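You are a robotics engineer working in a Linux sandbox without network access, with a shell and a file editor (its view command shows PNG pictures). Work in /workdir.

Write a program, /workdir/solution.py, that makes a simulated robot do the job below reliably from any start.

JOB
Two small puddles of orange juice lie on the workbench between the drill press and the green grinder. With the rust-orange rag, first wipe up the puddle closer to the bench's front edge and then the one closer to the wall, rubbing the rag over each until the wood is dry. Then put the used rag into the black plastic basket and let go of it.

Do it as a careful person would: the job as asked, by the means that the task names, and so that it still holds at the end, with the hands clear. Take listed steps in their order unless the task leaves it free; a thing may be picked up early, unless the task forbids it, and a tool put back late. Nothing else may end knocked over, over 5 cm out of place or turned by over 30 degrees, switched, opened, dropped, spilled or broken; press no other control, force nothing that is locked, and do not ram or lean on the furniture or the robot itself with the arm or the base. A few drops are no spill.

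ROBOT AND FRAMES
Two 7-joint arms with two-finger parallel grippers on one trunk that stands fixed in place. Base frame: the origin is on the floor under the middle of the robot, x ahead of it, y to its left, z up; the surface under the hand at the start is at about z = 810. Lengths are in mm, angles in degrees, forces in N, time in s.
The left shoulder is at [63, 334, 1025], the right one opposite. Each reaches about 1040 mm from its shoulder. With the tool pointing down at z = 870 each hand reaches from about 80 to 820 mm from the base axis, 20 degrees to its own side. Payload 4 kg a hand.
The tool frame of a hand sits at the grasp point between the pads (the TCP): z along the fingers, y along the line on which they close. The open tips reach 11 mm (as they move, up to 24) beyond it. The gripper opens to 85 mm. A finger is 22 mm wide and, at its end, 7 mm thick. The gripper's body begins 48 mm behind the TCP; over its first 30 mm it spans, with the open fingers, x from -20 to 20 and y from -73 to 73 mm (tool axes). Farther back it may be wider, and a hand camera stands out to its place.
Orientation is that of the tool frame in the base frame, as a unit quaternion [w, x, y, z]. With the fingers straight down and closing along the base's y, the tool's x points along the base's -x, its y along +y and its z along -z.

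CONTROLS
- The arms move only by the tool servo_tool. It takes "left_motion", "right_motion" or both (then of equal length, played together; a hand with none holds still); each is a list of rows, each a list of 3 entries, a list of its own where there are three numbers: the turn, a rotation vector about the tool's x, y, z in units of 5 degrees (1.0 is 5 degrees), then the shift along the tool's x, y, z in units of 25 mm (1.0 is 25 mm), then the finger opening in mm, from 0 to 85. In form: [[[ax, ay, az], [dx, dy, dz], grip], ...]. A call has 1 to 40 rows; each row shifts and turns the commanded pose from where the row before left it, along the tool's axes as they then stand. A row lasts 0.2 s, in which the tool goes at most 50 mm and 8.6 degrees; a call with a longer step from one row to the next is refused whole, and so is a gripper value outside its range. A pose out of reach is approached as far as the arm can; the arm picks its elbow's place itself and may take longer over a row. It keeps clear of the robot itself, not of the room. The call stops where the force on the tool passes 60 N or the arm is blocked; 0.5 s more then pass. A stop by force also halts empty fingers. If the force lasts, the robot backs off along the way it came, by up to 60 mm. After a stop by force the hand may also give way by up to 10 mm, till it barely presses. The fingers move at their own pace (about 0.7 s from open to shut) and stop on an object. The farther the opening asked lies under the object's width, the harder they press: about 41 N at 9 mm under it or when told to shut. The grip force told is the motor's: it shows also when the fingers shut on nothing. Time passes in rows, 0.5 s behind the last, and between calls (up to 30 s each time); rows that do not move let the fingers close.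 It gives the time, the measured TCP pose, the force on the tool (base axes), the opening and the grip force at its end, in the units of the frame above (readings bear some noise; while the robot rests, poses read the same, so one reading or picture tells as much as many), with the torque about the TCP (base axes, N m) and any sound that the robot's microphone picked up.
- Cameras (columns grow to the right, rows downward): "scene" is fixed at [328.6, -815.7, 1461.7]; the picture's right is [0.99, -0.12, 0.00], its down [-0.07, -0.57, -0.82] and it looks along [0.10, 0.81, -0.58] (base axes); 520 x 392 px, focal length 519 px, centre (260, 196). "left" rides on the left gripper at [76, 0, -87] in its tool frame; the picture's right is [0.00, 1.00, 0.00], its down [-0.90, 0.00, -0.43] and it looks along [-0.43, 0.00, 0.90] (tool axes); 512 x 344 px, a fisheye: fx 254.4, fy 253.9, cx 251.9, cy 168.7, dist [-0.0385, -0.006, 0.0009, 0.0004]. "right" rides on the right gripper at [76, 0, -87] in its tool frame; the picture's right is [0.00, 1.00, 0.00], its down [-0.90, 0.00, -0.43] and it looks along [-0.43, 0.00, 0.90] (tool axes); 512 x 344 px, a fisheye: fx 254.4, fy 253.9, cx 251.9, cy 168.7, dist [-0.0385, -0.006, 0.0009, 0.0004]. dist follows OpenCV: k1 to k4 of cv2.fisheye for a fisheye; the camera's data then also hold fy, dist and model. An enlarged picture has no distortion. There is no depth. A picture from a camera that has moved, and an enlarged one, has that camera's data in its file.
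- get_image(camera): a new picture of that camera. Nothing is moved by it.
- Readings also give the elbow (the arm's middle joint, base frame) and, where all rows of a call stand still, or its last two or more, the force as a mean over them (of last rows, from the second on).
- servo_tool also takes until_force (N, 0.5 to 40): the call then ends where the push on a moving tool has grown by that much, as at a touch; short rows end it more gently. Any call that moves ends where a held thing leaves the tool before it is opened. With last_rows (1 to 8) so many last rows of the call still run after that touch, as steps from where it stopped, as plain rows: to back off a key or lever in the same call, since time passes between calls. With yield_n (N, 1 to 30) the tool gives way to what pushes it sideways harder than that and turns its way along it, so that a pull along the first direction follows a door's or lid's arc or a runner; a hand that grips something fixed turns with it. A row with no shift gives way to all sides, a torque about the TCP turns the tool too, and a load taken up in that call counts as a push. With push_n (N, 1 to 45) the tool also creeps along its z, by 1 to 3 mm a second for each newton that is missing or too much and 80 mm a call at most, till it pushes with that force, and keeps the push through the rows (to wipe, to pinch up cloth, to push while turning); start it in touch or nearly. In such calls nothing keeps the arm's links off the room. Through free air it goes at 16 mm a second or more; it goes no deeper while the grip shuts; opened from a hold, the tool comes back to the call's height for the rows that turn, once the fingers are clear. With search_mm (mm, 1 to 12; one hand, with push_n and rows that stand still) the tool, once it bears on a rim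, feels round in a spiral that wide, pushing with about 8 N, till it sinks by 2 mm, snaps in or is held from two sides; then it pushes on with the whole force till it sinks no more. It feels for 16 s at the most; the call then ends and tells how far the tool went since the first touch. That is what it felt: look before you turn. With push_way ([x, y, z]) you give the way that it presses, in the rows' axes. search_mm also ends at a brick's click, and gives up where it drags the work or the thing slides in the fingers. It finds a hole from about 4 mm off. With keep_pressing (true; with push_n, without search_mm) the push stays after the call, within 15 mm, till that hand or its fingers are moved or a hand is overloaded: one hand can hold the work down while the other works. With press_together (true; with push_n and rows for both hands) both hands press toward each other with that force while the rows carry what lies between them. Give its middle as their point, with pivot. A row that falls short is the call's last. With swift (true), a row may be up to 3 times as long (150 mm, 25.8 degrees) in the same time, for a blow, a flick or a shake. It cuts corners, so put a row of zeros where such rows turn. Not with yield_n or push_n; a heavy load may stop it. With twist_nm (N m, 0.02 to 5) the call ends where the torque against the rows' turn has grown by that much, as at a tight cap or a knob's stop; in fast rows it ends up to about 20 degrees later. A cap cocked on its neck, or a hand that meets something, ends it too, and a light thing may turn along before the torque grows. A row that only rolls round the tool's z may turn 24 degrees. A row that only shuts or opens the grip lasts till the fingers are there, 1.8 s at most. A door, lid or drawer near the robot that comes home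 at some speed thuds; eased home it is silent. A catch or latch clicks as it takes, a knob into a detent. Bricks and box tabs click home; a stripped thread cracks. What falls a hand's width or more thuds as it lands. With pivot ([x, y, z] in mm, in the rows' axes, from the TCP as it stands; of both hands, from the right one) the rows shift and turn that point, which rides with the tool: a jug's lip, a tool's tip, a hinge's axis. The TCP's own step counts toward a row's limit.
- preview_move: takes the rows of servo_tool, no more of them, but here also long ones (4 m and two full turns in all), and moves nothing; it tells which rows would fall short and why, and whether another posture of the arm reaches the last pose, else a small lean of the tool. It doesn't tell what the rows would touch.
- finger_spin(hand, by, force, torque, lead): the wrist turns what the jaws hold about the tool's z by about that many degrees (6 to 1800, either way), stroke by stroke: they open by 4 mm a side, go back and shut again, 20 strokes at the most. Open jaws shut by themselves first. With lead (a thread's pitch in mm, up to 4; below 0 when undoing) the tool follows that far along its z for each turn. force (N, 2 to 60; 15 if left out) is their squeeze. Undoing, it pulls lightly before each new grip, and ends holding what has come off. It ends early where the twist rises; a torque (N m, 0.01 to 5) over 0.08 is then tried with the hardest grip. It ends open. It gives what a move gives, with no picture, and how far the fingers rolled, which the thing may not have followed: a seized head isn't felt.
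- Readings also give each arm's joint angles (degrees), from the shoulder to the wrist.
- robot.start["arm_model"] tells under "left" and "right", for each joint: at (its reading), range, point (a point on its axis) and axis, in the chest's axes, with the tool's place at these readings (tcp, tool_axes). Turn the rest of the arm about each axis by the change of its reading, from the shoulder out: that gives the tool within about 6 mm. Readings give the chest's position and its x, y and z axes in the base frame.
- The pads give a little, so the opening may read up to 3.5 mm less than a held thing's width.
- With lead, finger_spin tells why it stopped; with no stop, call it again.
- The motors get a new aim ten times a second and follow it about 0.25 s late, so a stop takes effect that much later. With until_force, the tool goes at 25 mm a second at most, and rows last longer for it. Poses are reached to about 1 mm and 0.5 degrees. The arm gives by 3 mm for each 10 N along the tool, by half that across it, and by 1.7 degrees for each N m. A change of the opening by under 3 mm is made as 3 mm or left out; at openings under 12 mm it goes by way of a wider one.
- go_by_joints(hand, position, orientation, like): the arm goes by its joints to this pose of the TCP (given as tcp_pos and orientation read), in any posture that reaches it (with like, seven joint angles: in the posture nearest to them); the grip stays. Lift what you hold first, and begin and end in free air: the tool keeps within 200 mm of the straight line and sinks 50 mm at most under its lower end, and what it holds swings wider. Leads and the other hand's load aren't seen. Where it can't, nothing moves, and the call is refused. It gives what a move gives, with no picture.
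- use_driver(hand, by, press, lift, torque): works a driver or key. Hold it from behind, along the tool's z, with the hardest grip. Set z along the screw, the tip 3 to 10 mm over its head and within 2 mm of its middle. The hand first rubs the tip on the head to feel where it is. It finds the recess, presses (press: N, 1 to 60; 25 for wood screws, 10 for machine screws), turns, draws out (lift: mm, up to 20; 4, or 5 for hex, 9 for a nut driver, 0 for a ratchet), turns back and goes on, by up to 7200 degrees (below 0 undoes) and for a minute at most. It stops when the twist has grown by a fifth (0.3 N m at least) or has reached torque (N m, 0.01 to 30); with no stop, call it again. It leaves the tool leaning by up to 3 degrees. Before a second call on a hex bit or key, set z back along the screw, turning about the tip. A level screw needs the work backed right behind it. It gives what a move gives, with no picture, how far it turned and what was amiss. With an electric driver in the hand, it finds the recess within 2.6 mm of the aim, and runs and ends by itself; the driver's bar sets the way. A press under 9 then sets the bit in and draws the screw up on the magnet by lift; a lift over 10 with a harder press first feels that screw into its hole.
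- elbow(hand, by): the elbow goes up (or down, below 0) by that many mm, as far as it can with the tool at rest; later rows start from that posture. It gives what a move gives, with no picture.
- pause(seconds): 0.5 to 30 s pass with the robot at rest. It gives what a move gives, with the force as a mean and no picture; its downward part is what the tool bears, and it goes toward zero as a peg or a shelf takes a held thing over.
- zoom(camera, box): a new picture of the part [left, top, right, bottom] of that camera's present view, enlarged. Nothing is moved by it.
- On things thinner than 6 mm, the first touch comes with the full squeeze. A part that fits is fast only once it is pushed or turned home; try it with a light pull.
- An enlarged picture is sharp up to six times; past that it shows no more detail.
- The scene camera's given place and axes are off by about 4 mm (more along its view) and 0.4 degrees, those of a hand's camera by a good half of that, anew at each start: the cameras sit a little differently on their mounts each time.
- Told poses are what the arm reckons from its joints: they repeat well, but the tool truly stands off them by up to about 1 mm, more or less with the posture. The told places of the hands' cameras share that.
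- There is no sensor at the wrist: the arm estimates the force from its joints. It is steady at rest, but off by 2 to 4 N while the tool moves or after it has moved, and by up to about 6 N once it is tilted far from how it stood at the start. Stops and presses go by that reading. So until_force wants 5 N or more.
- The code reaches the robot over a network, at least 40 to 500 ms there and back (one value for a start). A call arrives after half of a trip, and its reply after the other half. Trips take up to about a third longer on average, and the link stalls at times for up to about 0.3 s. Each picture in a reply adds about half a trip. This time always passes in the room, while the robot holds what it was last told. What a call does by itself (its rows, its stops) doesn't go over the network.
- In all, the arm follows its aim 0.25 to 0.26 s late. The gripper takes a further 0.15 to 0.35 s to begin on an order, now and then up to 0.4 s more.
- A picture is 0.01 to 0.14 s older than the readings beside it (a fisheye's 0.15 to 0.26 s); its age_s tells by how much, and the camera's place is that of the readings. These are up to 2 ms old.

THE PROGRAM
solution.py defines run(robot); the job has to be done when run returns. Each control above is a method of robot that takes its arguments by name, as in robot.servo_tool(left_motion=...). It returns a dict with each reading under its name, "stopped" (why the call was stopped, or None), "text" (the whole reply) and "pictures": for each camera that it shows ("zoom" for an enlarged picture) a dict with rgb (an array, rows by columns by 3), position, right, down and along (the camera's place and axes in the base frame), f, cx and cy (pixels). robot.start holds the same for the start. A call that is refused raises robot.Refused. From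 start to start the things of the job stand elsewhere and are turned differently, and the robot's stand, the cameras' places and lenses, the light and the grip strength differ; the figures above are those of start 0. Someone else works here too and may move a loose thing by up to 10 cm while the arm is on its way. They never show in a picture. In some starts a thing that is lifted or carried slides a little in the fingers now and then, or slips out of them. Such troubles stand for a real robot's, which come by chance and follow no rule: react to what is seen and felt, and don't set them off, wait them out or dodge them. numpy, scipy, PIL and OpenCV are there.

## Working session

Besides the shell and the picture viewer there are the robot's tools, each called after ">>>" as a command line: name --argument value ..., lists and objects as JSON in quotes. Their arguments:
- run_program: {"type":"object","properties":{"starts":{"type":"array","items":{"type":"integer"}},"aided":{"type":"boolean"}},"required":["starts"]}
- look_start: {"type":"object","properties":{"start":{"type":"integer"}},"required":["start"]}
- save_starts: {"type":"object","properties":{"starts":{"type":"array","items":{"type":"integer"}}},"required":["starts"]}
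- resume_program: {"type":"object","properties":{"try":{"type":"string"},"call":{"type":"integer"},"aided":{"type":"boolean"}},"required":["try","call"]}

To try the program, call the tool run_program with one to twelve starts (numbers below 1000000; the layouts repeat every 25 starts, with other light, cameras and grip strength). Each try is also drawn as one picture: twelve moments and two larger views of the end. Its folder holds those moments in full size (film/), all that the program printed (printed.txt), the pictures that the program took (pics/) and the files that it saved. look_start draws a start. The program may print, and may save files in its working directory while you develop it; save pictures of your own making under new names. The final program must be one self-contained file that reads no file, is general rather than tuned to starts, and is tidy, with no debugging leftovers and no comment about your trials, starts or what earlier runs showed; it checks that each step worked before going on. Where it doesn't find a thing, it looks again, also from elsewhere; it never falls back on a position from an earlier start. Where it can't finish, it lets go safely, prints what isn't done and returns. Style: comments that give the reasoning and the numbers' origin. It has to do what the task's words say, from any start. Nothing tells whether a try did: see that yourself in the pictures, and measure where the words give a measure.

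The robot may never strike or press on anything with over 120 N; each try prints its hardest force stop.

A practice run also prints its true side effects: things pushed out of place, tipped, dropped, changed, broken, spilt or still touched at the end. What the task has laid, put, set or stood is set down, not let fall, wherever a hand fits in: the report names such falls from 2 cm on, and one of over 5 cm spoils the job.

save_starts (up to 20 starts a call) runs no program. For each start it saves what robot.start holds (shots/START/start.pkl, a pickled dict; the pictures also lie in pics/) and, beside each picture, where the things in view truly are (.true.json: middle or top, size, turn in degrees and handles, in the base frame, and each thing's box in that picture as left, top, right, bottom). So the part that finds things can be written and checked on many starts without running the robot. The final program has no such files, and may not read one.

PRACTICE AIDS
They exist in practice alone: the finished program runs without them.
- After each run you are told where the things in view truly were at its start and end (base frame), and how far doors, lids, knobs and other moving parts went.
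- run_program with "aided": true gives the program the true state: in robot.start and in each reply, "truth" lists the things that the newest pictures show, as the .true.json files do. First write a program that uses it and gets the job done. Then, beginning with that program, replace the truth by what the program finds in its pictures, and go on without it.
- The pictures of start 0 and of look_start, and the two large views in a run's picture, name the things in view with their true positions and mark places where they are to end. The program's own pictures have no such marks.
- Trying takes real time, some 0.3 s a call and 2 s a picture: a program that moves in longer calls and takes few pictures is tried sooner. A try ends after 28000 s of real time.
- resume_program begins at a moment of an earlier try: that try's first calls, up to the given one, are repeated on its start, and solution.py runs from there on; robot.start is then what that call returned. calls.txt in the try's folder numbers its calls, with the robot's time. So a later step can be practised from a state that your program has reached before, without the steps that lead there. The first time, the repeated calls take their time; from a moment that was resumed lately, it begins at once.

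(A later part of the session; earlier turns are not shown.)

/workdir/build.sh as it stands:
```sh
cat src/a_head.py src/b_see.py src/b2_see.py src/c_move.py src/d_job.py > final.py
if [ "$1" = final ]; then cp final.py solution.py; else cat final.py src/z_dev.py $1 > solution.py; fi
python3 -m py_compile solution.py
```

```bash
cd /workdir && cat src/a_head.py src/b_see.py
```

```text
"""Wipe up two juice puddles with the rag, the front one first, then put the rag into the basket.

The right hand does the work. The left hand only carries a camera, because the held rag hides
much of the right camera's view. Lengths are in mm, angles in degrees, forces in N, places in the base
frame. Sizes of things were measured in pictures; where things stand is found anew on each run.
"""
import contextlib
import itertools

import cv2
import numpy as np
from scipy import ndimage
from scipy.spatial.transform import Rotation

BENCH = 810.0                       # height of the bench top, as the job gives it
BASKET = np.array([200.0, 140.0])   # outer length and width of the basket
RIM = BENCH + 90.0                  # height of its rim
CARRY = RIM + 140.0                 # the rag hangs up to 115 mm under the TCP and has to clear the rim
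RUB = BENCH + 27.0                  # shut fingertips reach 24 mm past the TCP, the cloth adds 3

# Obstacles are boxes [x0, x1, y0, y1, z0, z1], with x and y counted from the thing's own landmark.
DRILL_PRESS = np.array([            # from the front right corner of its foot
    [-10, 325, 0, 200, BENCH, BENCH + 35],            # foot
    [5, 195, 8, 190, BENCH + 185, BENCH + 240],       # table and the work on it
    [195, 325, 30, 170, BENCH, BENCH + 700],          # column
    [12, 325, -42, 200, BENCH + 420, BENCH + 800],    # head and feed levers
    [-122, 30, 38, 162, BENCH + 435, BENCH + 510],    # open chuck guard
    [415, 500, -800, 400, BENCH, BENCH + 800]])       # the wall and the plug behind it
GRINDER = np.array([                # from the lower end of its left wheel guard
    [-108, 62, -330, 2, BENCH, BENCH + 250],          # motor and wheels
    [-135, -108, -190, -135, BENCH, BENCH + 70]])     # switch
BASKET_WALLS = np.array([           # from its middle, x along its length
    [-100, -97, -70, 70, BENCH, RIM], [97, 100, -70, 70, BENCH, RIM],
    [-100, 100, -70, -67, BENCH, RIM], [-100, 100, 67, 70, BENCH, RIM]])


class Unfinished(Exception):
    """A step could not be done; the text says why."""


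class Setback(Exception):
    """Something came between, and the step has to begin again; the text says what."""


# ------------------------------------------------------------------ pictures

def turn(yaw):
    c, s = np.cos(np.radians(yaw)), np.sin(np.radians(yaw))
    return np.array([[c, -s], [s, c]])


def heading(angle):
    return turn(angle)[:, 0]


class Grid:
    """Cells on the bench plane; rows run along x, columns along y."""

    def __init__(self, low, high, cell):
        self.low, self.cell = np.array(low, float), cell
        self.x, self.y = np.meshgrid(np.arange(low[0], high[0], cell),
                                     np.arange(low[1], high[1], cell), indexing="ij")

    @classmethod
    def around(cls, middle, half, cell):
        return cls(np.array(middle[:2]) - half, np.array(middle[:2]) + half, cell)

    def points(self, z):
        return np.stack([self.x, self.y, np.full_like(self.x, z)], -1)

    def places(self, mask):
        return np.stack([self.x[mask], self.y[mask]], -1)

    def disc(self, across):
        size = int(round(across / self.cell / 2)) * 2 + 1
        return cv2.getStructuringElement(cv2.MORPH_ELLIPSE, (size, size))

    def morph(self, mask, operation, across):
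        return cv2.morphologyEx(mask.astype(np.uint8), operation, self.disc(across)) > 0


def project(picture, points):
    """Pixel coordinates of points, and their direction as angles (rad) right and down of the axis."""
    offset = np.asarray(points, float) - picture["position"]
    x, y, z = offset @ picture["right"], offset @ picture["down"], offset @ picture["along"]
    across = np.hypot(x, y) + 1e-9
    angle = np.arctan2(across, z)
    if picture.get("model") == "fisheye":
        scale = angle * np.polyval([*picture["dist"][::-1], 1.0], angle ** 2) / across
    else:
        scale = 1 / np.maximum(z, 1.0)
    return (picture["cx"] + picture["f"] * scale * x,
            picture["cy"] + picture.get("fy", picture["f"]) * scale * y,
            angle * x / across, angle * y / across)


def sample(picture, points):
    """The picture's colours at these points, and which of the points it can show at all."""
    u, v, right, down = project(picture, points)
    height, width = picture["rgb"].shape[:2]
    shown = (u > 1) & (u < width - 2) & (v > 1) & (v < height - 2)
    if picture["camera"] != "scene":
        # The lens's circle ends at 1 rad. The fingers, 145 mm from the lens, begin 0.08 rad down
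        # and widen outward from there; the palm hides all below 0.52 rad.
        aside = np.abs(right)
        fingers = (down > 0.08) & (aside > picture["opening"] / 2 / 145) & (aside < 0.42 + down)
        shown &= (np.hypot(right, down) < 1.0) & (down < 0.52) & ~fingers
    colours = cv2.remap(picture["rgb"].astype(np.float32), u.astype(np.float32), v.astype(np.float32),
                        cv2.INTER_LINEAR, borderMode=cv2.BORDER_REPLICATE)
    return colours, shown


def classify(picture, grid, z):
    """Masks of the kinds of surface that the picture shows at the grid's cells at height z.

    Ratios of the colour channels hardly change with the light. Measured log(R/G), log(G/B):
    wood 0.1..0.35, 0.1..0.6; rag 0.35..0.6, 0.2..0.5; steel and black plastic within 0.07 of zero.
    """
    colours, shown = sample(picture, grid.points(z))
    red, green, blue = np.moveaxis(colours + 4, -1, 0)
    warm, yellow = np.log(red / green), np.log(green / blue)
    shown &= green < 250
    # Wood lies along warm = 0.04 + 0.6 yellow whatever its sheen; the rag 0.2 or more above that.
    rust = warm - 0.6 * yellow
    woody = shown & (warm > 0.08) & (yellow > 0.09) & (rust < 0.17) & (green > 45)
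    level = np.median(green[woody]) if woody.any() else 128.0
    grey = (np.abs(warm) < 0.08) & (np.abs(yellow) < 0.09)
    leafy = shown & (warm < -0.13) & (yellow > 0) & (green > 25)
    rag = shown & (rust > 0.18) & (warm > 0.28) & (warm < 1.0) & (yellow > 0.1) & (green > 20)
    black = shown & ~leafy & ((green < 0.35 * level) & (warm < 0.3) | grey & (green < 0.75 * level))
    # The basket's thin bars blur into the wood behind them, and show only as darker lines.
    lines = green < 0.8 * cv2.morphologyEx(green, cv2.MORPH_CLOSE, grid.disc(24))
    return {"wood": woody & (green > 0.4 * level), "rag": rag, "green": leafy, "black": black,
            "steel": shown & grey & (green > 0.25 * level) & (green < 1.15 * level),
            "basket": black | lines & shown & ~leafy & ~rag}


def footprint(pictures, grid, kind, heights, holes=0):
    """Votes for each cell that an upright thing of this kind stands on it (+) or bare wood lies there (-).

    A picture lays a thing's top onto the bench too far out, so a cell counts only where the
    picture shows the thing both at its foot's and at its top's height.
    """
    votes = np.zeros(grid.x.shape, np.float32)
    for picture in pictures:
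        solid, bare = True, False
        for z in heights:
            kinds = classify(picture, grid, z)
            here = grid.morph(kinds[kind], cv2.MORPH_CLOSE, holes)
            solid, bare = solid & here, bare | (kinds["wood"] & ~here)
        votes += solid.astype(np.float32) - bare
    return votes


def fit(votes, template):
    """How well the template fits with its middle on each cell; 1 if one picture agrees all over."""
    scores = cv2.filter2D(votes, -1, template.astype(np.float32), borderType=cv2.BORDER_CONSTANT)
    return scores / np.abs(template).sum()


def find_drill_press(pictures):
    """The front right corner of the drill press's steel foot, or None."""
    grid, local = Grid((300, -300), (900, 550), 4), Grid.around((2, 2), 162, 4)
    # The template is the two edges that meet there: 40 mm of steel inside, 40 mm of wood outside.
    depth = np.minimum(local.x, local.y)
    template = np.where(depth > 0, 1.0, -1.0) * (np.abs(depth) < 40)
    fits = fit(footprint(pictures, grid, "steel", (BENCH + 3, BENCH + 30)), template)
    # Over 0.9 takes one perfect view, or two that each show half of it.
    return grid.places(fits == fits.max())[0] if fits.max() > 0.9 else None


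def find_grinder(picture):
    """The lower end of the grinder's left wheel guard, 100 mm over the bench, or None.

    Seen from above the free wood, it is the green that reaches farthest to the left.
    """
    grid = Grid((300, -550), (900, 50), 2)
    green = grid.places(grid.morph(classify(picture, grid, BENCH + 100)["green"], cv2.MORPH_OPEN, 4))
    if len(green) * grid.cell ** 2 < 5000:   # less than one wheel guard
        return None
    return green[green[:, 1] > green[:, 1].max() - 10].mean(0)


def basket_fits(pictures, grid, yaws):
    """How well a basket fits at each of these yaws and each cell."""
    votes = footprint(pictures, grid, "basket", (BENCH + 3, RIM - 2), holes=26)
    offsets = Grid.around((0, 0), 150 + grid.cell / 2, grid.cell).points(0)[..., :2] + grid.cell / 2
    fits = []
    for yaw in yaws:
        outside = (np.abs(offsets @ turn(yaw)) - BASKET / 2).max(-1)
        # The outline tells the place; the floor has only a small say, to tell a basket from an edge.
        outline = np.clip(-outside / grid.cell * 2, -1, 1) * (outside < 18)
        fits.append(fit(votes, np.where(outside < -18, 0.15, outline)))
    return np.array(fits)


def find_basket(pictures):
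    """The basket's middle and the direction of its length, or None."""
    def search(grid, yaws):
        fits = basket_fits(pictures, grid, yaws)
        best = fits.max((1, 2)).argmax()
        return fits.max(), grid.places(fits[best] == fits.max())[0], yaws[best]

    _, middle, yaw = search(Grid((150, -600), (900, 350), 6), range(0, 180, 8))
    score, middle, yaw = search(Grid.around(middle, 200, 2), range(yaw - 8, yaw + 9, 2))
    # A camera with a free view adds about 0.6, and two have to agree.
    return (middle, yaw) if score > 0.8 else None


def basket_doubt(pictures, middle, yaw):
    """By how much a basket fits better anywhere within 120 mm than at this place.

    The hand and the rag may hide most of it: that lowers both fits alike. The cameras' own errors
    come to 8 mm and 3 degrees, so that much still counts as the same place.
    """
    grid, yaws = Grid.around(middle, 260, 2), np.arange(yaw - 24, yaw + 25, 3)
    fits = basket_fits(pictures, grid, yaws)
    distance = np.hypot(grid.x - middle[0], grid.y - middle[1])
    return fits[:, distance < 120].max() - fits[abs(yaws - yaw) <= 3][:, distance <= 8].max()
```

```bash
cd /workdir && cat src/b2_see.py src/c_move.py
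```

```text
def find_rag(pictures, grid):
    """The cells that the rag covers, as places on the bench, or None."""
    votes = sum(kinds["rag"].astype(int) - kinds["wood"]
                for kinds in (classify(picture, grid, BENCH + 8) for picture in pictures))
    labels, count = ndimage.label(grid.morph(votes > 0, cv2.MORPH_OPEN, 12))
    areas = np.bincount(labels.ravel(), minlength=2)[1:] * grid.cell ** 2
    # Folded it covers 200 x 100 mm, in a heap a quarter of that or more.
    return grid.places(labels == 1 + areas.argmax()) if areas.max() > 2500 else None


def orange(colours):
    """How orange a colour is. Juice beats the wood by 0.1 or more, and white sheen cancels out."""
    return np.log(np.maximum(colours[..., 0] - colours[..., 2], 0) + 10)


def puddle_guesses(pictures, grid):
    """Places that are more orange than the wood all round them, the plainest first."""
    total = np.zeros(grid.x.shape)
    for picture in pictures:
        colours, _ = sample(picture, grid.points(BENCH))
        wood = classify(picture, grid, BENCH)["wood"] & (colours[..., 0] < 252)
        wood = grid.morph(wood, cv2.MORPH_ERODE, 6)
        if not wood.any():
            continue
        tint = orange(colours)
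        weight = ndimage.gaussian_filter(wood.astype(float), 9 / grid.cell)
        weight[weight < 0.6] = np.nan
        mean = ndimage.gaussian_filter(tint * wood, 9 / grid.cell) / weight
        # Sixteen places 60 mm away, outside a small puddle; two of them may disagree.
        shifts = [np.round(60 / grid.cell * heading(angle)) for angle in np.arange(0, 360, 22.5)]
        ring = np.array([ndimage.shift(mean, shift, order=0, cval=np.nan) for shift in shifts])
        lead = np.minimum(np.sort(mean - ring, axis=0)[2], mean - np.median(tint[wood]))
        total += np.where((np.isfinite(ring).sum(0) > 8) & (lead > 0), lead, 0)
    total = ndimage.gaussian_filter(total, 8 / grid.cell)
    peaks = (total == ndimage.maximum_filter(total, int(100 / grid.cell))) & (total > 0.03)
    return grid.places(peaks)[np.argsort(-total[peaks])]


def puddle_outline(picture, inside):
    """Points round the rim of a puddle about this place, or None if there is no sharp, closed rim."""
    ways = np.array([heading(angle) for angle in range(0, 360, 5)])
    radii = np.arange(8.0, 72.0)
    rays = inside + radii[:, None, None] * ways
    colours, shown = sample(picture, np.dstack([rays, np.full(rays.shape[:2], BENCH)]))
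    fall = -ndimage.gaussian_filter(orange(colours), (1.5, 0.7), order=(1, 0), mode=("nearest", "wrap"))
    # At a rim the tint falls by 0.02 or more a millimetre, in the grain and at shadows by under 0.01.
    # The cap lets the nearest rim win over a stronger edge beyond it.
    fall = np.minimum(fall * shown, 0.025)
    rim = radii[fall.argmax(0)]
    smooth = ndimage.median_filter(rim, 7, mode="wrap")
    if ((fall.max(0) > 0.012) & (np.abs(rim - smooth) < 4)).mean() < 0.75:
        return None
    # The tint begins to fall about 4 mm inside the rim.
    return inside + (smooth[:, None] + 4) * ways


def find_juice(picture, outline):
    """Places where juice is left of the puddle with this outline, or None if the picture can't tell.

    A film of juice has nearly the wood's colour, but it ends in a sharp step of the tint, whereas
    the grain and the shadows are blurred. Taking off the slope of a wider blur leaves only steps.
    """
    grid = Grid.around(outline.mean(0), 85, 0.5)
    puddle = np.zeros(grid.x.shape, np.uint8)
    cv2.fillPoly(puddle, [((outline - grid.low) / grid.cell)[:, ::-1].astype(np.int32)], 1)
    colours, _ = sample(picture, grid.points(BENCH))
    kinds = classify(picture, grid, BENCH)
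    wood = grid.morph(kinds["wood"] & (colours[..., 0] < 250), cv2.MORPH_CLOSE, 6) & ~kinds["black"]
    wood = grid.morph(wood, cv2.MORPH_ERODE, 18)
    if wood[puddle > 0].mean() < 0.8:
        return None

    fine, wide = (ndimage.gaussian_filter(orange(colours), blur / grid.cell) for blur in (1.2, 3.5))
    steps = np.hypot(*np.gradient(fine - wide, grid.cell))
    # The faintest film steps by 0.008 a millimetre; the picture's noise stays under 2.5 times its median.
    edges = wood & (steps > max(0.007, 2.5 * np.median(steps[wood])))
    # The wood has pale specks, under 8 mm across. A rag may smear juice up to 35 mm past the old rim.
    light = ndimage.gaussian_filter(np.log(colours[..., 1] + 6), 1 / grid.cell)
    specks = cv2.morphologyEx(light, cv2.MORPH_TOPHAT, grid.disc(8)) > 0.05
    edges &= ~grid.morph(specks, cv2.MORPH_DILATE, 7) & grid.morph(puddle, cv2.MORPH_DILATE, 70)
    labels, _ = ndimage.label(edges)
    areas = np.bincount(labels.ravel()) * grid.cell ** 2
    # The edge of a film as small as a coin, 60 mm long and 1.5 wide, makes 90 mm^2; noise under half that.
    return grid.places(edges & (areas[labels] > 50))


# ------------------------------------------------------------------ poses and motion
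# A pose is [x, y, z, yaw, lean_x, lean_y]: the TCP, the way the camera's side of the hand faces,
# and how far the fingers lean from straight down toward +x and +y. Blending two such poses keeps
# the wrist's roll continuous, so it never takes the short way through its stop.

SHOULDER = np.array([57.0, -334.0, 1025.0])   # the right one
REACH = 700.0                                 # of the wrist from there; the straight arm gives 725
YAWS = range(-105, 151, 15)                   # those that keep the right wrist off its stops


def rotation(poses):
    poses = np.asarray(poses, float)
    zero = np.zeros_like(poses[..., 0])
    lean = Rotation.from_rotvec(np.stack([poses[..., 5], -poses[..., 4], zero], -1), degrees=True)
    yaw = Rotation.from_rotvec(np.stack([zero, zero, poses[..., 3]], -1), degrees=True)
    return lean * yaw * Rotation.from_euler("x", 180, degrees=True)


def camera_pose(place, yaw, lean):
    """The pose that puts the hand's camera, at [76, 0, -87] in the tool frame, at this place."""
    pose = np.array([*place, yaw, *lean], float)
    pose[:3] -= rotation(pose).apply([76, 0, -87])
    return pose


def backed(poses, distance):
    """The poses, drawn back along the fingers by this distance."""
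    poses = np.array(poses, float)
    flat = poses.reshape(-1, 6)
    flat[:, :3] -= rotation(flat).apply([0, 0, distance])
    return poses


def raised(pose, z):
    return np.array([pose[0], pose[1], z, *pose[3:]])


def stretch(poses):
    """How far the right wrist, 310 mm behind the TCP, is from its shoulder."""
    return np.linalg.norm(backed(poses, 310)[..., :3] - SHOULDER, axis=-1)


def within_reach(pose):
    """The pose, its fingers leant away from the shoulder by as much as the arm's length asks."""
    pose = np.array(pose, float)
    outward = (pose - np.pad(SHOULDER, (0, 3)))[:2]
    while stretch(pose) > REACH and np.hypot(*pose[4:]) < 65:
        pose[4:] += 2 * outward / np.linalg.norm(outward)
    return pose


def hand_spheres(opening):
    """Spheres [x, y, z, radius] in the tool frame that hold the hand and the wrist."""
    half = opening / 2
    pairs = np.array([[0, half + 4, 12, 13],                                        # fingertip
                      [0, half + 22, -28, 13], [0, 37 + 0.55 * half, -47, 13],      # its links
                      [0, 51 + 0.25 * half, -68, 14],
                      [78, 12, -94, 21], [60, 26, -137, 26], [-44, 15, -92, 20]])   # camera, fittings
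    trunk = [[0, 0, -78, 32]] + [[0, 0, z, 45] for z in range(-130, -300, -40)] + [[0, 0, -320, 58]]
    return np.vstack([np.stack([pairs, pairs * [1, -1, 1, 1]], 1).reshape(-1, 4), trunk])


def clearance(poses, spheres, obstacles):
    """For each pose, the least gap between the spheres and the obstacles (landmark, yaw, boxes)."""
    centres = poses[:, None, :3] + spheres[:, :3] @ rotation(poses).as_matrix().transpose(0, 2, 1)
    gaps = centres[..., 2] - BENCH
    gaps[:, :2] = np.inf   # the fingertips may touch the bench
    for landmark, yaw, boxes in obstacles:
        local = np.dstack([(centres[..., :2] - landmark) @ turn(yaw), centres[..., 2]])
        for box in boxes:
            gaps = np.minimum(gaps, np.linalg.norm(local - np.clip(local, box[::2], box[1::2]), axis=-1))
    return (gaps - spheres[:, 3]).min(1)


class Arm:
    """One arm, moved along straight lines between poses."""

    def __init__(self, robot, side, lowest_yaw):
        """Yaws count from lowest_yaw to 360 more, a range that the wrist can roll through."""
        self.robot, self.side, self.lowest_yaw = robot, side, lowest_yaw
        self.reading = robot.start
        self.opening = 85.0

    @property
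    def width(self):
        return self.reading[self.side + "_gripper_width"]

    @property
    def pose(self):
        tool = Rotation.from_quat(np.roll(self.reading[self.side + "_orientation"], -1))
        fingers = tool.apply([0, 0, 1])
        tilt = np.degrees(np.arccos(np.clip(-fingers[2], -1, 1)))
        lean = tilt * fingers[:2] / (np.hypot(*fingers[:2]) + 1e-9)
        upright = Rotation.from_rotvec([lean[1], -lean[0], 0], degrees=True).inv() * tool
        x, y, _ = upright.apply([1, 0, 0])
        yaw = (np.degrees(np.arctan2(y, x)) - self.lowest_yaw) % 360 + self.lowest_yaw
        return np.array([*self.reading[self.side + "_tcp_pos"], yaw, *lean])

    @property
    def down(self):
        """Straight down, in the tool's axes."""
        return rotation(self.pose).inv().apply([0, 0, -1]).tolist()

    def rows(self, poses, speed):
        """Rows of 0.2 s through the poses, at this speed (mm/s) and within the 8.6 degrees of a row."""
        rows, here = [], self.pose
        for goal in poses:
            span = goal - here
            degrees = 8 if np.delete(span, 3).any() else 20   # a pure roll may be 24 degrees a row
            count = int(max(np.linalg.norm(span[:3]) / (0.2 * speed),
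                            (abs(span[3]) + np.hypot(*span[4:])) / degrees)) + 1
            for there in np.linspace(here, goal, count + 1)[1:]:
                back = rotation(here).inv()
                rows.append([((back * rotation(there)).as_rotvec(degrees=True) / 5).tolist(),
                             (back.apply(there[:3] - here[:3]) / 25).tolist(), self.opening])
                here = there
        return rows

    def play(self, rows, **options):
        """Runs the rows, 40 a call, and returns why they were stopped, or None."""
        for first in range(0, len(rows), 40):
            motion = {self.side + "_motion": rows[first:first + 40]}
            self.reading = self.robot.servo_tool(**motion, **options)
            if self.reading["stopped"]:
                break
        return self.reading["stopped"]

    def move(self, *poses, speed=160, **options):
        return self.play(self.rows(poses, speed), **options)

    def grip(self, opening, **options):
        """Sets the fingers and waits for them."""
        self.opening = opening
        return self.play([[[0, 0, 0], [0, 0, 0], opening]] * 3, **options)
```

```bash
cd /workdir && cat src/d_job.py src/z_dev.py
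```

```text
# ------------------------------------------------------------------ the job

PINCH_OPENING = 65.0    # both fingers land on the rag's 100 mm width and gather a fold between them
RELEASE_OPENING = 30.0  # frees the fold, while the finger links still fit into the basket
PRESS = 8.0             # a light push, yet twice the error of the force reading
DOUBT = 0.08            # what the basket's fit loses if a camera sees one end 8 mm out of place


class Puddle:
    def __init__(self, outline):
        self.outline = outline
        self.middle = (outline.min(0) + outline.max(0)) / 2
        self.wet = outline    # the places that still need rubbing
        self.yaws = []        # of the hand, in the rubs so far


class Job:
    def __init__(self, robot):
        self.robot = robot
        self.hand, self.eye = Arm(robot, "right", -150), Arm(robot, "left", 160)
        self.drill_press = self.grinder = self.basket = None
        self.doubt_allowed = DOUBT
        self.puddles = []
        self.holding = False
        self.taken_from = None   # the pose above the place where the rag lay
        self.undone = []         # what has to be reported at the end

    # -------------------------------------------------------------- looking

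    def snap(self, camera):
        return self.labelled(self.robot.get_image(camera=camera)["pictures"][camera], camera)

    def labelled(self, picture, camera):
        """The picture with what it takes to tell where the camera's own fingers are."""
        return dict(picture, camera=camera, opening=(self.hand if camera == "right" else self.eye).width)

    def look(self):
        return [self.snap(camera) for camera in ("right", "left", "scene")]

    def close_up(self, view, middle, half=90):
        """An enlarged picture of this square of the bench, or None if the view doesn't hold it."""
        corners = [[*(middle + offset), BENCH] for offset in itertools.product((-half, half), repeat=2)]
        u, v, _, _ = project(view, corners)
        height, width = view["rgb"].shape[:2]
        box = np.clip([u.min(), v.min(), u.max() + 1, v.max() + 1], 0, [width, height] * 2).astype(int)
        if (box[2:] - box[:2]).min() < 24:
            return None
        reply = self.robot.zoom(camera=view["camera"], box=box.tolist())
        return self.labelled(reply["pictures"]["zoom"], view["camera"])

    def lookouts(self):
        """Poses of the right hand from which the cameras overlook the wood between the machines."""
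        if self.holding:
            # Well back, the rag hangs over the bench but not before the basket, as the left camera
            # sees it; and the right camera looks past the rag's side toward the front.
            return [within_reach([*(self.drill_press + offset), CARRY + 50, yaw, 0, 0])
                    for offset, yaw in (((120, -200), 90), ((60, -220), 45), ((-60, -160), 120))]
        # From 420 mm up and before the machines, the fisheye takes in all that lies between them.
        return [camera_pose([*(self.drill_press + offset), BENCH + 420], 180, (17, 0))
                for offset in ((-286, -200), (-230, -260), (-300, -140))]

    def find_puddles(self, pictures):
        """The two plainest puddles between the machines, the front one first, or None."""
        grid = Grid((self.drill_press[0] - 260, self.grinder[1] - 40), self.drill_press + (440, 40), 4)
        puddles = []
        for guess in puddle_guesses(pictures, grid)[:8]:
            close_ups = filter(None, (self.close_up(view, guess) for view in pictures[:2]))
            outlines = [puddle_outline(close_up, guess) for close_up in close_ups]
            outlines = [outline for outline in outlines if outline is not None]
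            if outlines:
                puddles.append(Puddle(np.mean(outlines, axis=0)))
            if len(puddles) == 2:
                return sorted(puddles, key=lambda puddle: puddle.middle[0])
        return None

    def survey(self):
        """Finds the machines, the basket and the puddles, and posts the left camera."""
        first = self.robot.start["pictures"]
        pictures = [self.labelled(first[camera], camera) for camera in first]
        self.drill_press = find_drill_press(pictures)
        if self.drill_press is None:
            # Back toward the robot is always free, and shows the bench from another angle.
            for arm in (self.eye, self.hand):
                self.steer(arm, np.array([260, *arm.pose[1:4], 15, 0]))
            self.drill_press = find_drill_press(pictures + self.look())
        if self.drill_press is None:
            raise Unfinished("I can't find the drill press")

        # The left camera watches from before the drill press, out of the right hand's way. It first
        # draws back from the chuck guard, and it rolls the long way round, where its wrist has room.
        post = camera_pose([*(self.drill_press + (-335, 195)), BENCH + 390], 500, 33 * heading(-45))
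        here = self.eye.pose
        back = np.array([min(here[0], post[0]), *here[1:]])
        aside = np.array([*post[:3], 250, 0, 0])
        self.steer(self.eye, back, aside, aside + [0, 0, 0, 250, 0, 0], post, speed=200)

        for lookout in self.lookouts():
            self.steer(self.hand, lookout)
            pictures = self.look()
            corner, self.grinder = find_drill_press(pictures), find_grinder(pictures[0])
            if corner is None or self.grinder is None:
                continue
            self.drill_press, self.basket = corner, find_basket(pictures)
            self.puddles = self.find_puddles(pictures)
            if self.basket and self.puddles:
                return
        raise Unfinished("I can't find the two machines, the basket and two puddles")

    def check_basket(self):
        """Checks that nobody has moved the basket; if it seems so, finds it afresh from the lookouts."""
        doubt = basket_doubt([self.snap("left"), self.snap("scene")], *self.basket)
        if doubt < self.doubt_allowed:
            return
        for lookout in self.lookouts():
            self.travel(lookout)
            found = find_basket(self.look())
            if found:
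                if np.linalg.norm(found[0] - self.basket[0]) < 10:
                    self.doubt_allowed = doubt + DOUBT   # that view misleads, and would do so again
                self.basket = found
                raise Setback("the basket seemed to have moved")
        raise Unfinished("I can't find the basket any more")

    def rag_places(self, pictures):
        """Where the rag lies, on the bench between the machines or before them, or None."""
        return find_rag(pictures, Grid((self.drill_press[0] - 330, self.grinder[1] - 250),
                                       self.drill_press + (460, 150), 4))

    # -------------------------------------------------------------- moving

    @property
    def obstacles(self):
        things = [(self.drill_press, 0, DRILL_PRESS), (self.grinder, 0, GRINDER),
                  (*(self.basket or (None, 0)), BASKET_WALLS)]
        return [thing for thing in things if thing[0] is not None]

    def off_basket(self, places):
        """For places on the bench: the distance from the basket and the direction away from it."""
        middle, yaw = self.basket
        local = (places - middle) @ turn(yaw)
        beyond = local - np.clip(local, -BASKET / 2, BASKET / 2)
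        distance = np.linalg.norm(beyond, axis=-1)
        away = np.where(distance[..., None] > 0, beyond, local + 1e-6) @ turn(-yaw)
        return distance, away / np.linalg.norm(away, axis=-1, keepdims=True)

    def check_hold(self):
        # A pinched fold reads 3 mm or more, the rag's two layers alone half that, empty fingers 0.
        if self.holding and self.hand.width < 0.7:
            self.holding = False
            raise Setback("the rag slipped out")

    def steer(self, arm, *poses, **options):
        """Moves through the poses, and checks that the arm arrived and the rag is still held."""
        stopped = arm.move(*poses, **options)
        self.check_hold()
        if stopped or np.linalg.norm((arm.pose - poses[-1])[:2]) > 12:
            raise Setback(f"the {arm.side} hand didn't arrive ({stopped or 'out of reach'})")

    def feel_down(self, z):
        """Lowers the hand slowly, to this height or till it touches something; True if it did."""
        touched = self.hand.move(raised(self.hand.pose, z), speed=25, until_force=6)
        self.check_hold()
        return bool(touched)

    def gaps(self, ways, opening):
        """The hand's clearance at each pose of an array of poses."""
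        gaps = clearance(np.reshape(ways, (-1, 6)), hand_spheres(opening), self.obstacles)
        return gaps.reshape(np.shape(ways)[:-1])

    def best_way(self, ways, costs, opening):
        """The cheapest of the ways (lists of poses) that is free; gaps under 20 mm cost extra."""
        gaps = self.gaps(ways, opening).min(1)
        if not (gaps > 3).any():
            raise Unfinished("the hand has no room there")
        return ways[np.where(gaps > 3, costs - 2 * np.minimum(gaps, 20), np.inf).argmin()]

    def above(self, pose):
        """The pose at carrying height, leant so that the wrist passes the drill press's overhang."""
        leans = np.array(list(itertools.product((-8, 0, 8, 16), repeat=2)))
        tops = [within_reach(raised(pose, max(pose[2], CARRY)) + [0, 0, 0, 0, *lean]) for lean in leans]
        gaps = self.gaps([np.linspace(pose, top, 7)[1:] for top in tops], self.hand.opening)
        return tops[(np.linalg.norm(leans, axis=1) - np.minimum(gaps, 30).sum(1)).argmin()]

    def travel(self, goal):
        """Rises, crosses at carrying height, straight or round one corner, and ends at the goal."""
        first, last = self.above(self.hand.pose), self.above(goal)
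        spheres = hand_spheres(self.hand.opening)
        if self.holding:
            spheres = np.vstack([spheres, [0, 0, 40, 70]])   # the hanging rag

        def cost(corner):
            way = np.vstack([np.linspace(first, corner, 15), np.linspace(corner, last, 15)])
            gaps = np.minimum(clearance(way, spheres, self.obstacles), 35)
            length = np.linalg.norm(np.diff(way[:, :2], axis=0), axis=1).sum()
            return length - 10 * (gaps.min() + gaps.mean())   # 1 mm of room is worth 20 mm of way

        corners = [within_reach((first + last) / 2 + [x, y, 0, 0, 0, 0])
                   for x, y in itertools.product(range(-150, 101, 50), range(-150, 151, 50))]
        self.steer(self.hand, first, min(corners, key=cost), last, goal)

    # -------------------------------------------------------------- taking the rag

    def search_rag(self):
        """Looks for the rag from where the hand is, then from the lookouts."""
        for lookout in [None, *self.lookouts()]:
            if lookout is not None:
                self.travel(lookout)
            rag = self.rag_places(self.look())
            if rag is not None:
                return rag
        raise Unfinished("I can't find the rag")

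    def plan_pinch(self, rag):
        """A pose before the rag, and one with the fingertips on it, as near its middle as can be.

        Taken by the middle, it hangs shortest. The hand leans only about the line on which the
        fingers close, so that both reach the bench. It comes in along its fingers, which shortens
        the reach and keeps the rag in view.
        """
        middle = rag.mean(0)
        outward = np.degrees(np.arctan2(*(middle - SHOULDER[:2])[::-1]))
        spots = middle + np.array(list(itertools.product(range(-60, 61, 20), repeat=2)))
        # Both fingers need cloth under them, so only spots with rag for 40 mm around will do.
        cloth = np.array([(np.linalg.norm(rag - spot, axis=1) < 40).sum() for spot in spots])
        spots = spots[cloth > 0.85 * cloth.max()]
        tips = np.array([[*spot, BENCH + 5, yaw, *(lean * heading(yaw))]
                         for spot in spots for yaw in YAWS for lean in range(-20, 46, 5)])
        ways = np.stack([backed(tips, 180), backed(tips, 20)], 1)
        costs = (np.linalg.norm(tips[:, :2] - middle, axis=1) + np.linalg.norm(tips[:, 4:], axis=1)
                 + 0.1 * np.abs(tips[:, 3] - outward))
        reached = stretch(ways).max(1) < REACH + 10
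        if not reached.any():
            raise Unfinished("the rag is out of reach")
        return self.best_way(ways[reached], costs[reached], PINCH_OPENING)

    def check_rag_stayed(self, rag, slack):
        now = self.rag_places(self.look())
        if now is None or np.linalg.norm(now.mean(0) - rag.mean(0)) > slack:
            raise Setback("the rag is no longer where I aimed")

    def take_rag(self):
        self.hand.grip(PINCH_OPENING)
        rag = self.search_rag()
        hover, pinch = self.plan_pinch(rag)
        self.travel(hover)
        self.check_basket()
        self.check_rag_stayed(rag, 15)
        self.steer(self.hand, raised(pinch, pinch[2] + 25), speed=100)
        # The hand now hides a part of the rag, which shifts its seen middle a little.
        self.check_rag_stayed(rag, 25)
        if not self.feel_down(pinch[2] - 15):
            raise Setback("the fingers didn't meet the bench")
        self.hand.grip(0, push_n=PRESS, push_way=self.hand.down)
        self.holding, self.taken_from = True, raised(hover, pinch[2] + 150)
        self.steer(self.hand, self.taken_from, speed=100)

    # -------------------------------------------------------------- wiping

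    def lanes(self, puddle, yaw, lean):
        """Poses that take the fingertips to and fro over the wet place, and how far they fall short.

        The lanes lie a finger's width apart. Near the basket they bend away from it, till the
        hand is clear and the cloth has 45 mm of room; the rag's free ends wipe the rest.
        """
        local = puddle.wet @ turn(yaw)
        middle = (local.min(0) + local.max(0)) / 2
        half = np.maximum(np.ptp(local, axis=0) / 2 + (2, -10), (30, 12))
        along = np.linspace(-half[0], half[0], 6)
        across = np.linspace(-half[1], half[1], int(np.ceil(2 * half[1] / 22)) + 1)
        zigzag = [(a * (-1) ** lane, b) for lane, b in enumerate(across) for a in along]
        places = (middle + zigzag) @ turn(-yaw)
        farthest = places[np.linalg.norm(places - SHOULDER[:2], axis=1).argmax()]
        lean = within_reach([*farthest, RUB + 30, yaw, *lean])[4:]
        under_tips = backed([0, 0, BENCH, yaw, *lean], RUB - BENCH)

        shifts = np.arange(0, 121, 5)
        tried = places[:, None] + shifts[:, None] * self.off_basket(places)[1][:, None]
        poses = under_tips + np.pad(tried, ((0, 0), (0, 0), (0, 4)))
        free = (self.gaps(poses, 0) > 10) & (self.off_basket(tried)[0] > 45)
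        chosen = free.argmax(1)
        short = shifts[chosen].mean() if free.any(1).all() else np.inf
        return poses[np.arange(len(places)), chosen], short

    def plan_rub(self, puddle):
        """The lanes that cover most; where there is room, across the way they ran in the last rub."""
        toward_basket = -self.off_basket(puddle.middle)[1]
        plans = []
        for yaw, lean in itertools.product(YAWS, (0, 15)):
            lanes, short = self.lanes(puddle, yaw, lean * toward_basket)
            same_way = any(abs((yaw - last + 90) % 180 - 90) < 70 for last in puddle.yaws[-1:])
            plans.append((200 * same_way + short + 0.1 * lean + 0.01 * abs(yaw - self.hand.pose[3]), lanes))
        cost, lanes = min(plans, key=lambda plan: plan[0])
        if not np.isfinite(cost):
            raise Unfinished("the hand has no room at the puddle")
        return lanes

    def plan_landing(self, puddle, start):
        """A pose at the puddle's edge where the rag can come down and go up clear of the basket's rim."""
        poses = np.array([within_reach([*(puddle.middle + 45 * heading(angle)), RUB, start[3], 0, 0])
                          for angle in range(0, 360, 20)])
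        gaps = self.gaps([np.linspace(pose, raised(pose, CARRY), 5) for pose in poses], 0).min(1)
        room = np.minimum(self.off_basket(poses[:, :2])[0], 110) + 2 * np.minimum(gaps, 20)
        return poses[(room - 0.05 * np.linalg.norm(poses[:, :2] - start[:2], axis=1)).argmax()]

    def rub(self, puddle):
        """Sets the rag down at the puddle's edge and rubs through the lanes with a steady push."""
        lanes = self.plan_rub(puddle)
        landing = self.plan_landing(puddle, lanes[0])
        self.travel(self.above(landing))
        self.check_basket()
        self.steer(self.hand, raised(landing, landing[2] + 30), speed=120)
        self.check_basket()
        if not self.feel_down(landing[2] - 15):
            raise Setback("the rag didn't meet the bench")
        path = [raised(pose, self.hand.pose[2]) for pose in (*lanes, landing)]
        self.steer(self.hand, *path, speed=90, push_n=PRESS, push_way=self.hand.down)
        puddle.yaws.append(lanes[0, 3])

    def wet_places(self, puddle):
        """Where the wood is still wet, or None if no camera can tell."""
        # The rag waits behind the puddle, as the left camera sees it, and best over bare wood:
        # should it slip, it is easily taken from there.
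        sight = puddle.middle - self.eye.pose[:2]
        behind = np.degrees(np.arctan2(sight[1], sight[0]))
        places = [puddle.middle + 110 * heading(behind + angle) for angle in range(-60, 61, 15)]
        poses = np.array([within_reach([*place, CARRY, puddle.yaws[-1], 0, 0]) for place in places])
        room = np.minimum(self.off_basket(poses[:, :2])[0], 80)
        self.travel(poses[(0.2 * room + np.minimum(self.gaps(poses, 0), 40)).argmax()])
        for camera in ("left", "scene"):
            picture = self.close_up(self.snap(camera), puddle.middle)
            wet = picture and find_juice(picture, puddle.outline)
            if wet is not None:
                return wet
        return None

    def wipe(self, puddle):
        """Rubs lengthwise and crosswise, then again wherever juice still shows, six times at most."""
        while len(puddle.yaws) < 6:
            self.rub(puddle)
            if len(puddle.yaws) < 2:
                continue
            wet = self.wet_places(puddle)
            if wet is None and len(puddle.yaws) > 2:
                # With no view after a further rub and look either, more rubbing would be blind.
                self.undone.append(f"see that the wood at {puddle.middle.round()} is dry")
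                return
            if wet is not None and not len(wet):
                return
            puddle.wet = puddle.outline if wet is None else wet
        self.undone.append(f"get the wood at {puddle.middle.round()} quite dry")

    # -------------------------------------------------------------- putting the rag away

    def release_pose(self):
        """A pose deep in the basket, with the rag's long side (the tool's x) along the basket's."""
        middle, yaw = self.basket
        yaws = [way for way in range(yaw - 360, yaw + 361, 180) if YAWS[0] - 10 <= way <= YAWS[-1] + 10]
        ways, costs = [], []
        for way, shift, lean_x, lean_y, lift in itertools.product(
                yaws, (-15, 0, 15), (0, 8, 16), (-16, -8, 0), range(0, 31, 5)):
            # At the lowest, the fingertips leave 20 mm for the cloth under them.
            pose = backed([*(middle + shift * heading(yaw)), BENCH + 20 + lift, way, lean_x, lean_y], 24)
            ways.append(np.linspace(pose, raised(pose, CARRY), 5))
            roll = abs(way - self.hand.pose[3])
            costs.append(abs(shift) + np.hypot(lean_x, lean_y) + 2 * lift + 0.02 * roll)
        return self.best_way(ways, np.array(costs), RELEASE_OPENING)[0]

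    def put_away(self):
        """Lowers the rag onto the basket's floor, lets go of it there and draws the hand out."""
        self.check_basket()
        release = self.release_pose()
        # From 70 mm higher, even a rag held by one end hangs clear of the rim.
        self.travel(self.above(raised(release, CARRY + 70)))
        self.check_basket()
        self.steer(self.hand, raised(release, CARRY), raised(release, RIM + 35), speed=80)
        self.check_basket()
        self.steer(self.hand, raised(release, release[2] + 20), speed=50)
        self.feel_down(release[2])
        self.holding = False
        self.hand.grip(RELEASE_OPENING)
        self.steer(self.hand, raised(release, RIM + 35), speed=60)
        self.hand.opening = 85
        self.steer(self.hand, within_reach(raised(release, CARRY + 40)))
        self.check_rag_inside()

    def check_rag_inside(self):
        """Seen from above, the rag has to show inside the rim, whose place is known to 10 mm."""
        pictures = self.look()
        middle, yaw = self.basket = find_basket(pictures) or self.basket
        grid = Grid.around(middle, 160, 2)
        rag = grid.places(grid.morph(classify(pictures[0], grid, RIM)["rag"], cv2.MORPH_OPEN, 6))
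        inside = (np.abs((rag - middle) @ turn(yaw)) < BASKET / 2 + 10).all(1)
        # Even a tight heap shows 1500 mm^2; outside, no more than the tip of a corner may.
        if inside.sum() * grid.cell ** 2 < 1500 or (~inside).sum() * grid.cell ** 2 > 150:
            raise Setback("the rag isn't wholly in the basket")

    # -------------------------------------------------------------- steps and setbacks

    def rise(self):
        """Lifts the right hand off whatever it was at."""
        if self.hand.pose[2] < CARRY - 60:
            self.hand.move(self.above(self.hand.pose), speed=100)

    def attempt(self, step, needs_rag):
        """Does a step, beginning it again after each setback, eight times at the most."""
        self.doubt_allowed = DOUBT
        for _ in range(8):
            try:
                self.check_hold()
                if needs_rag and not self.holding:
                    self.take_rag()
                return step()
            except Setback as setback:
                last = setback
                print("Again:", setback)
                self.rise()
        raise Unfinished(last)

    def let_go(self):
        """Lays a held rag back where it came from, or else under the hand, and leaves the hand clear."""
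        with contextlib.suppress(Setback, self.robot.Refused):
            if self.holding:
                self.travel(self.taken_from)
        if self.holding:
            self.holding = False
            self.feel_down(RUB)
            self.hand.grip(RELEASE_OPENING)
        self.rise()


def run(robot):
    job = Job(robot)
    steps = [("find the things", job.survey, False),
             ("wipe up the front puddle", lambda: job.wipe(job.puddles[0]), True),
             ("wipe up the puddle near the wall", lambda: job.wipe(job.puddles[1]), True),
             ("put the rag into the basket", job.put_away, True)]
    for number, (_, step, needs_rag) in enumerate(steps):
        try:
            job.attempt(step, needs_rag)
        except (Unfinished, robot.Refused) as reason:
            print("Stopped:", reason)
            job.undone += [name for name, _, _ in steps[number:]]
            job.let_go()
            break
    if job.undone:
        print("Not done:", "; ".join(job.undone))
    else:
        print("The wood is dry and the rag is in the basket.")


# ---- development tail
import pickle as _pk
_kept = []
def _wrap(cls, name, show):
    f = getattr(cls, name)
    def g(self, *a, **k):
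        r = f(self, *a, **k)
        t = show(self, a, r)
        if t: print(f"{max(self.hand.reading['clock'], self.eye.reading['clock']):.0f}s {name}: {t}")
        return r
    setattr(cls, name, g)
_r = lambda v: np.round(np.asarray(v, float)).astype(int).tolist()
_wrap(Job, 'survey', lambda s, a, r: f"d{_r(s.drill_press)} g{_r(s.grinder)} p{[_r(p.middle) for p in s.puddles]}")
_wrap(Job, 'take_rag', lambda s, a, r: f"{_r(s.hand.pose)} w{s.hand.width} f{s.hand.reading['right_gripper_force']}")
_wrap(Job, 'wet_places', lambda s, a, r: f"{None if r is None else len(r)}")
_bd, _fb = basket_doubt, find_basket
def basket_doubt(*a):
    d = _bd(*a)
    if d > 0.03: print('doubt', round(float(d), 2))
    return d
def find_basket(p):
    f = _fb(p); print('basket', f and (_r(f[0]), f[1])); return f
_log = open('moves.txt', 'w')
_play = Arm.play
def _p(self, rows, **o):
    r = _play(self, rows, **o); q = self.reading; n = self.side
    print(q['clock'], n, len(rows), list(o), _r(self.pose), 'w', self.width, q[n + '_gripper_force'], 'F', _r(q[n + '_wrist_force']), 'j', _r(q[n + '_joint angles']), 'el', _r(q[n + '_elbow']), r or '', q.get('sound') or '', file=_log, flush=True)
    return r
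Arm.play = _p
```

```bash
cd /workdir && sh build.sh && cat t_w.py && ls runs/019_start9223 && cat runs/019_start9223/printed.txt runs/019_start2030/printed.txt runs/019_start6138/printed.txt
```

```text
import sys,glob,json
exec(open('final.py').read())
from geo import loadpic,truth
def offset(s): return np.round((np.array(truth(s%25)['shop rag']['centre'][:2])-(770,-52))/50)*50
def zooms(run):
    s=int(run.split('start')[1]); o=offset(s); out=[]; last=None
    for f in sorted(glob.glob(f'runs/{run}/pics/*.png')):
        p=loadpic(f); k=f[:-4].split('_')[-1]
        if k!='zoom':
            if k=='left': left=p['position']
            continue
        if np.linalg.norm(p['position']-left)>5: continue
        p['camera']='left'; p['opening']=85
        ray=(p['rgb'].shape[1]/2-p['cx'])/p['f']*p['right']+(p['rgb'].shape[0]/2-p['cy'])/p['f']*p['down']+p['along']; mid=p['position']+ray*(810-p['position'][2])/ray[2]
        i=int(np.argmin([np.linalg.norm(q-mid[:2]) for q in (o+(368,70),o+(548,-47))]))
        out.append((i,f.split('/')[-1][:3],p,[o+(368,70),o+(548,-47)][i]))
    return sorted(out,key=lambda t:t[:2])
if __name__=='__main__':
  rows=[]
  for run in sys.argv[1:]:
    cols=[]
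    for k,(i,n,p,c0) in enumerate(zooms(run)):
        g=Grid.around(c0,85,0.5); c,sh=sample(p,g.points(810))
        F=lambda a:np.repeat(np.clip(np.nan_to_num(a),0,255)[...,None],3,-1)
        ims=[c[...,::-1]]+([F(128+(cv2.GaussianBlur(orange(c),(0,0),2)-cv2.GaussianBlur(orange(c),(0,0),30))*1000)] if int(n)>20 else [])
        im=np.hstack([x[::-1,::-1] for x in ims]).astype(np.uint8).copy()
        im=cv2.resize(im,None,fx=.37,fy=.37,interpolation=cv2.INTER_AREA); cv2.putText(im,f"{run[9:]} {'FW'[i]} {n}",(3,14),0,.45,(0,255,255),1); cols.append(im)
    rows.append(np.hstack(cols))
  W=max(r.shape[1] for r in rows); rows=[np.pad(r,((0,0),(0,W-r.shape[1]+8),(0,0))) for r in rows]
  if len(rows)%2: rows.append(rows[0]*0)
  cv2.imwrite('view/w.png',np.vstack([np.hstack(rows[i:i+2]) for i in range(0,len(rows),2)]))
calls.txt
film.png
printed.txt
solution.py
Not done: get the wood at [552. -50.] quite dry
Again: the rag isn't wholly in the basket
The wood is dry and the rag is in the basket.
Again: the rag isn't wholly in the basket
The wood is dry and the rag is in the basket.
```

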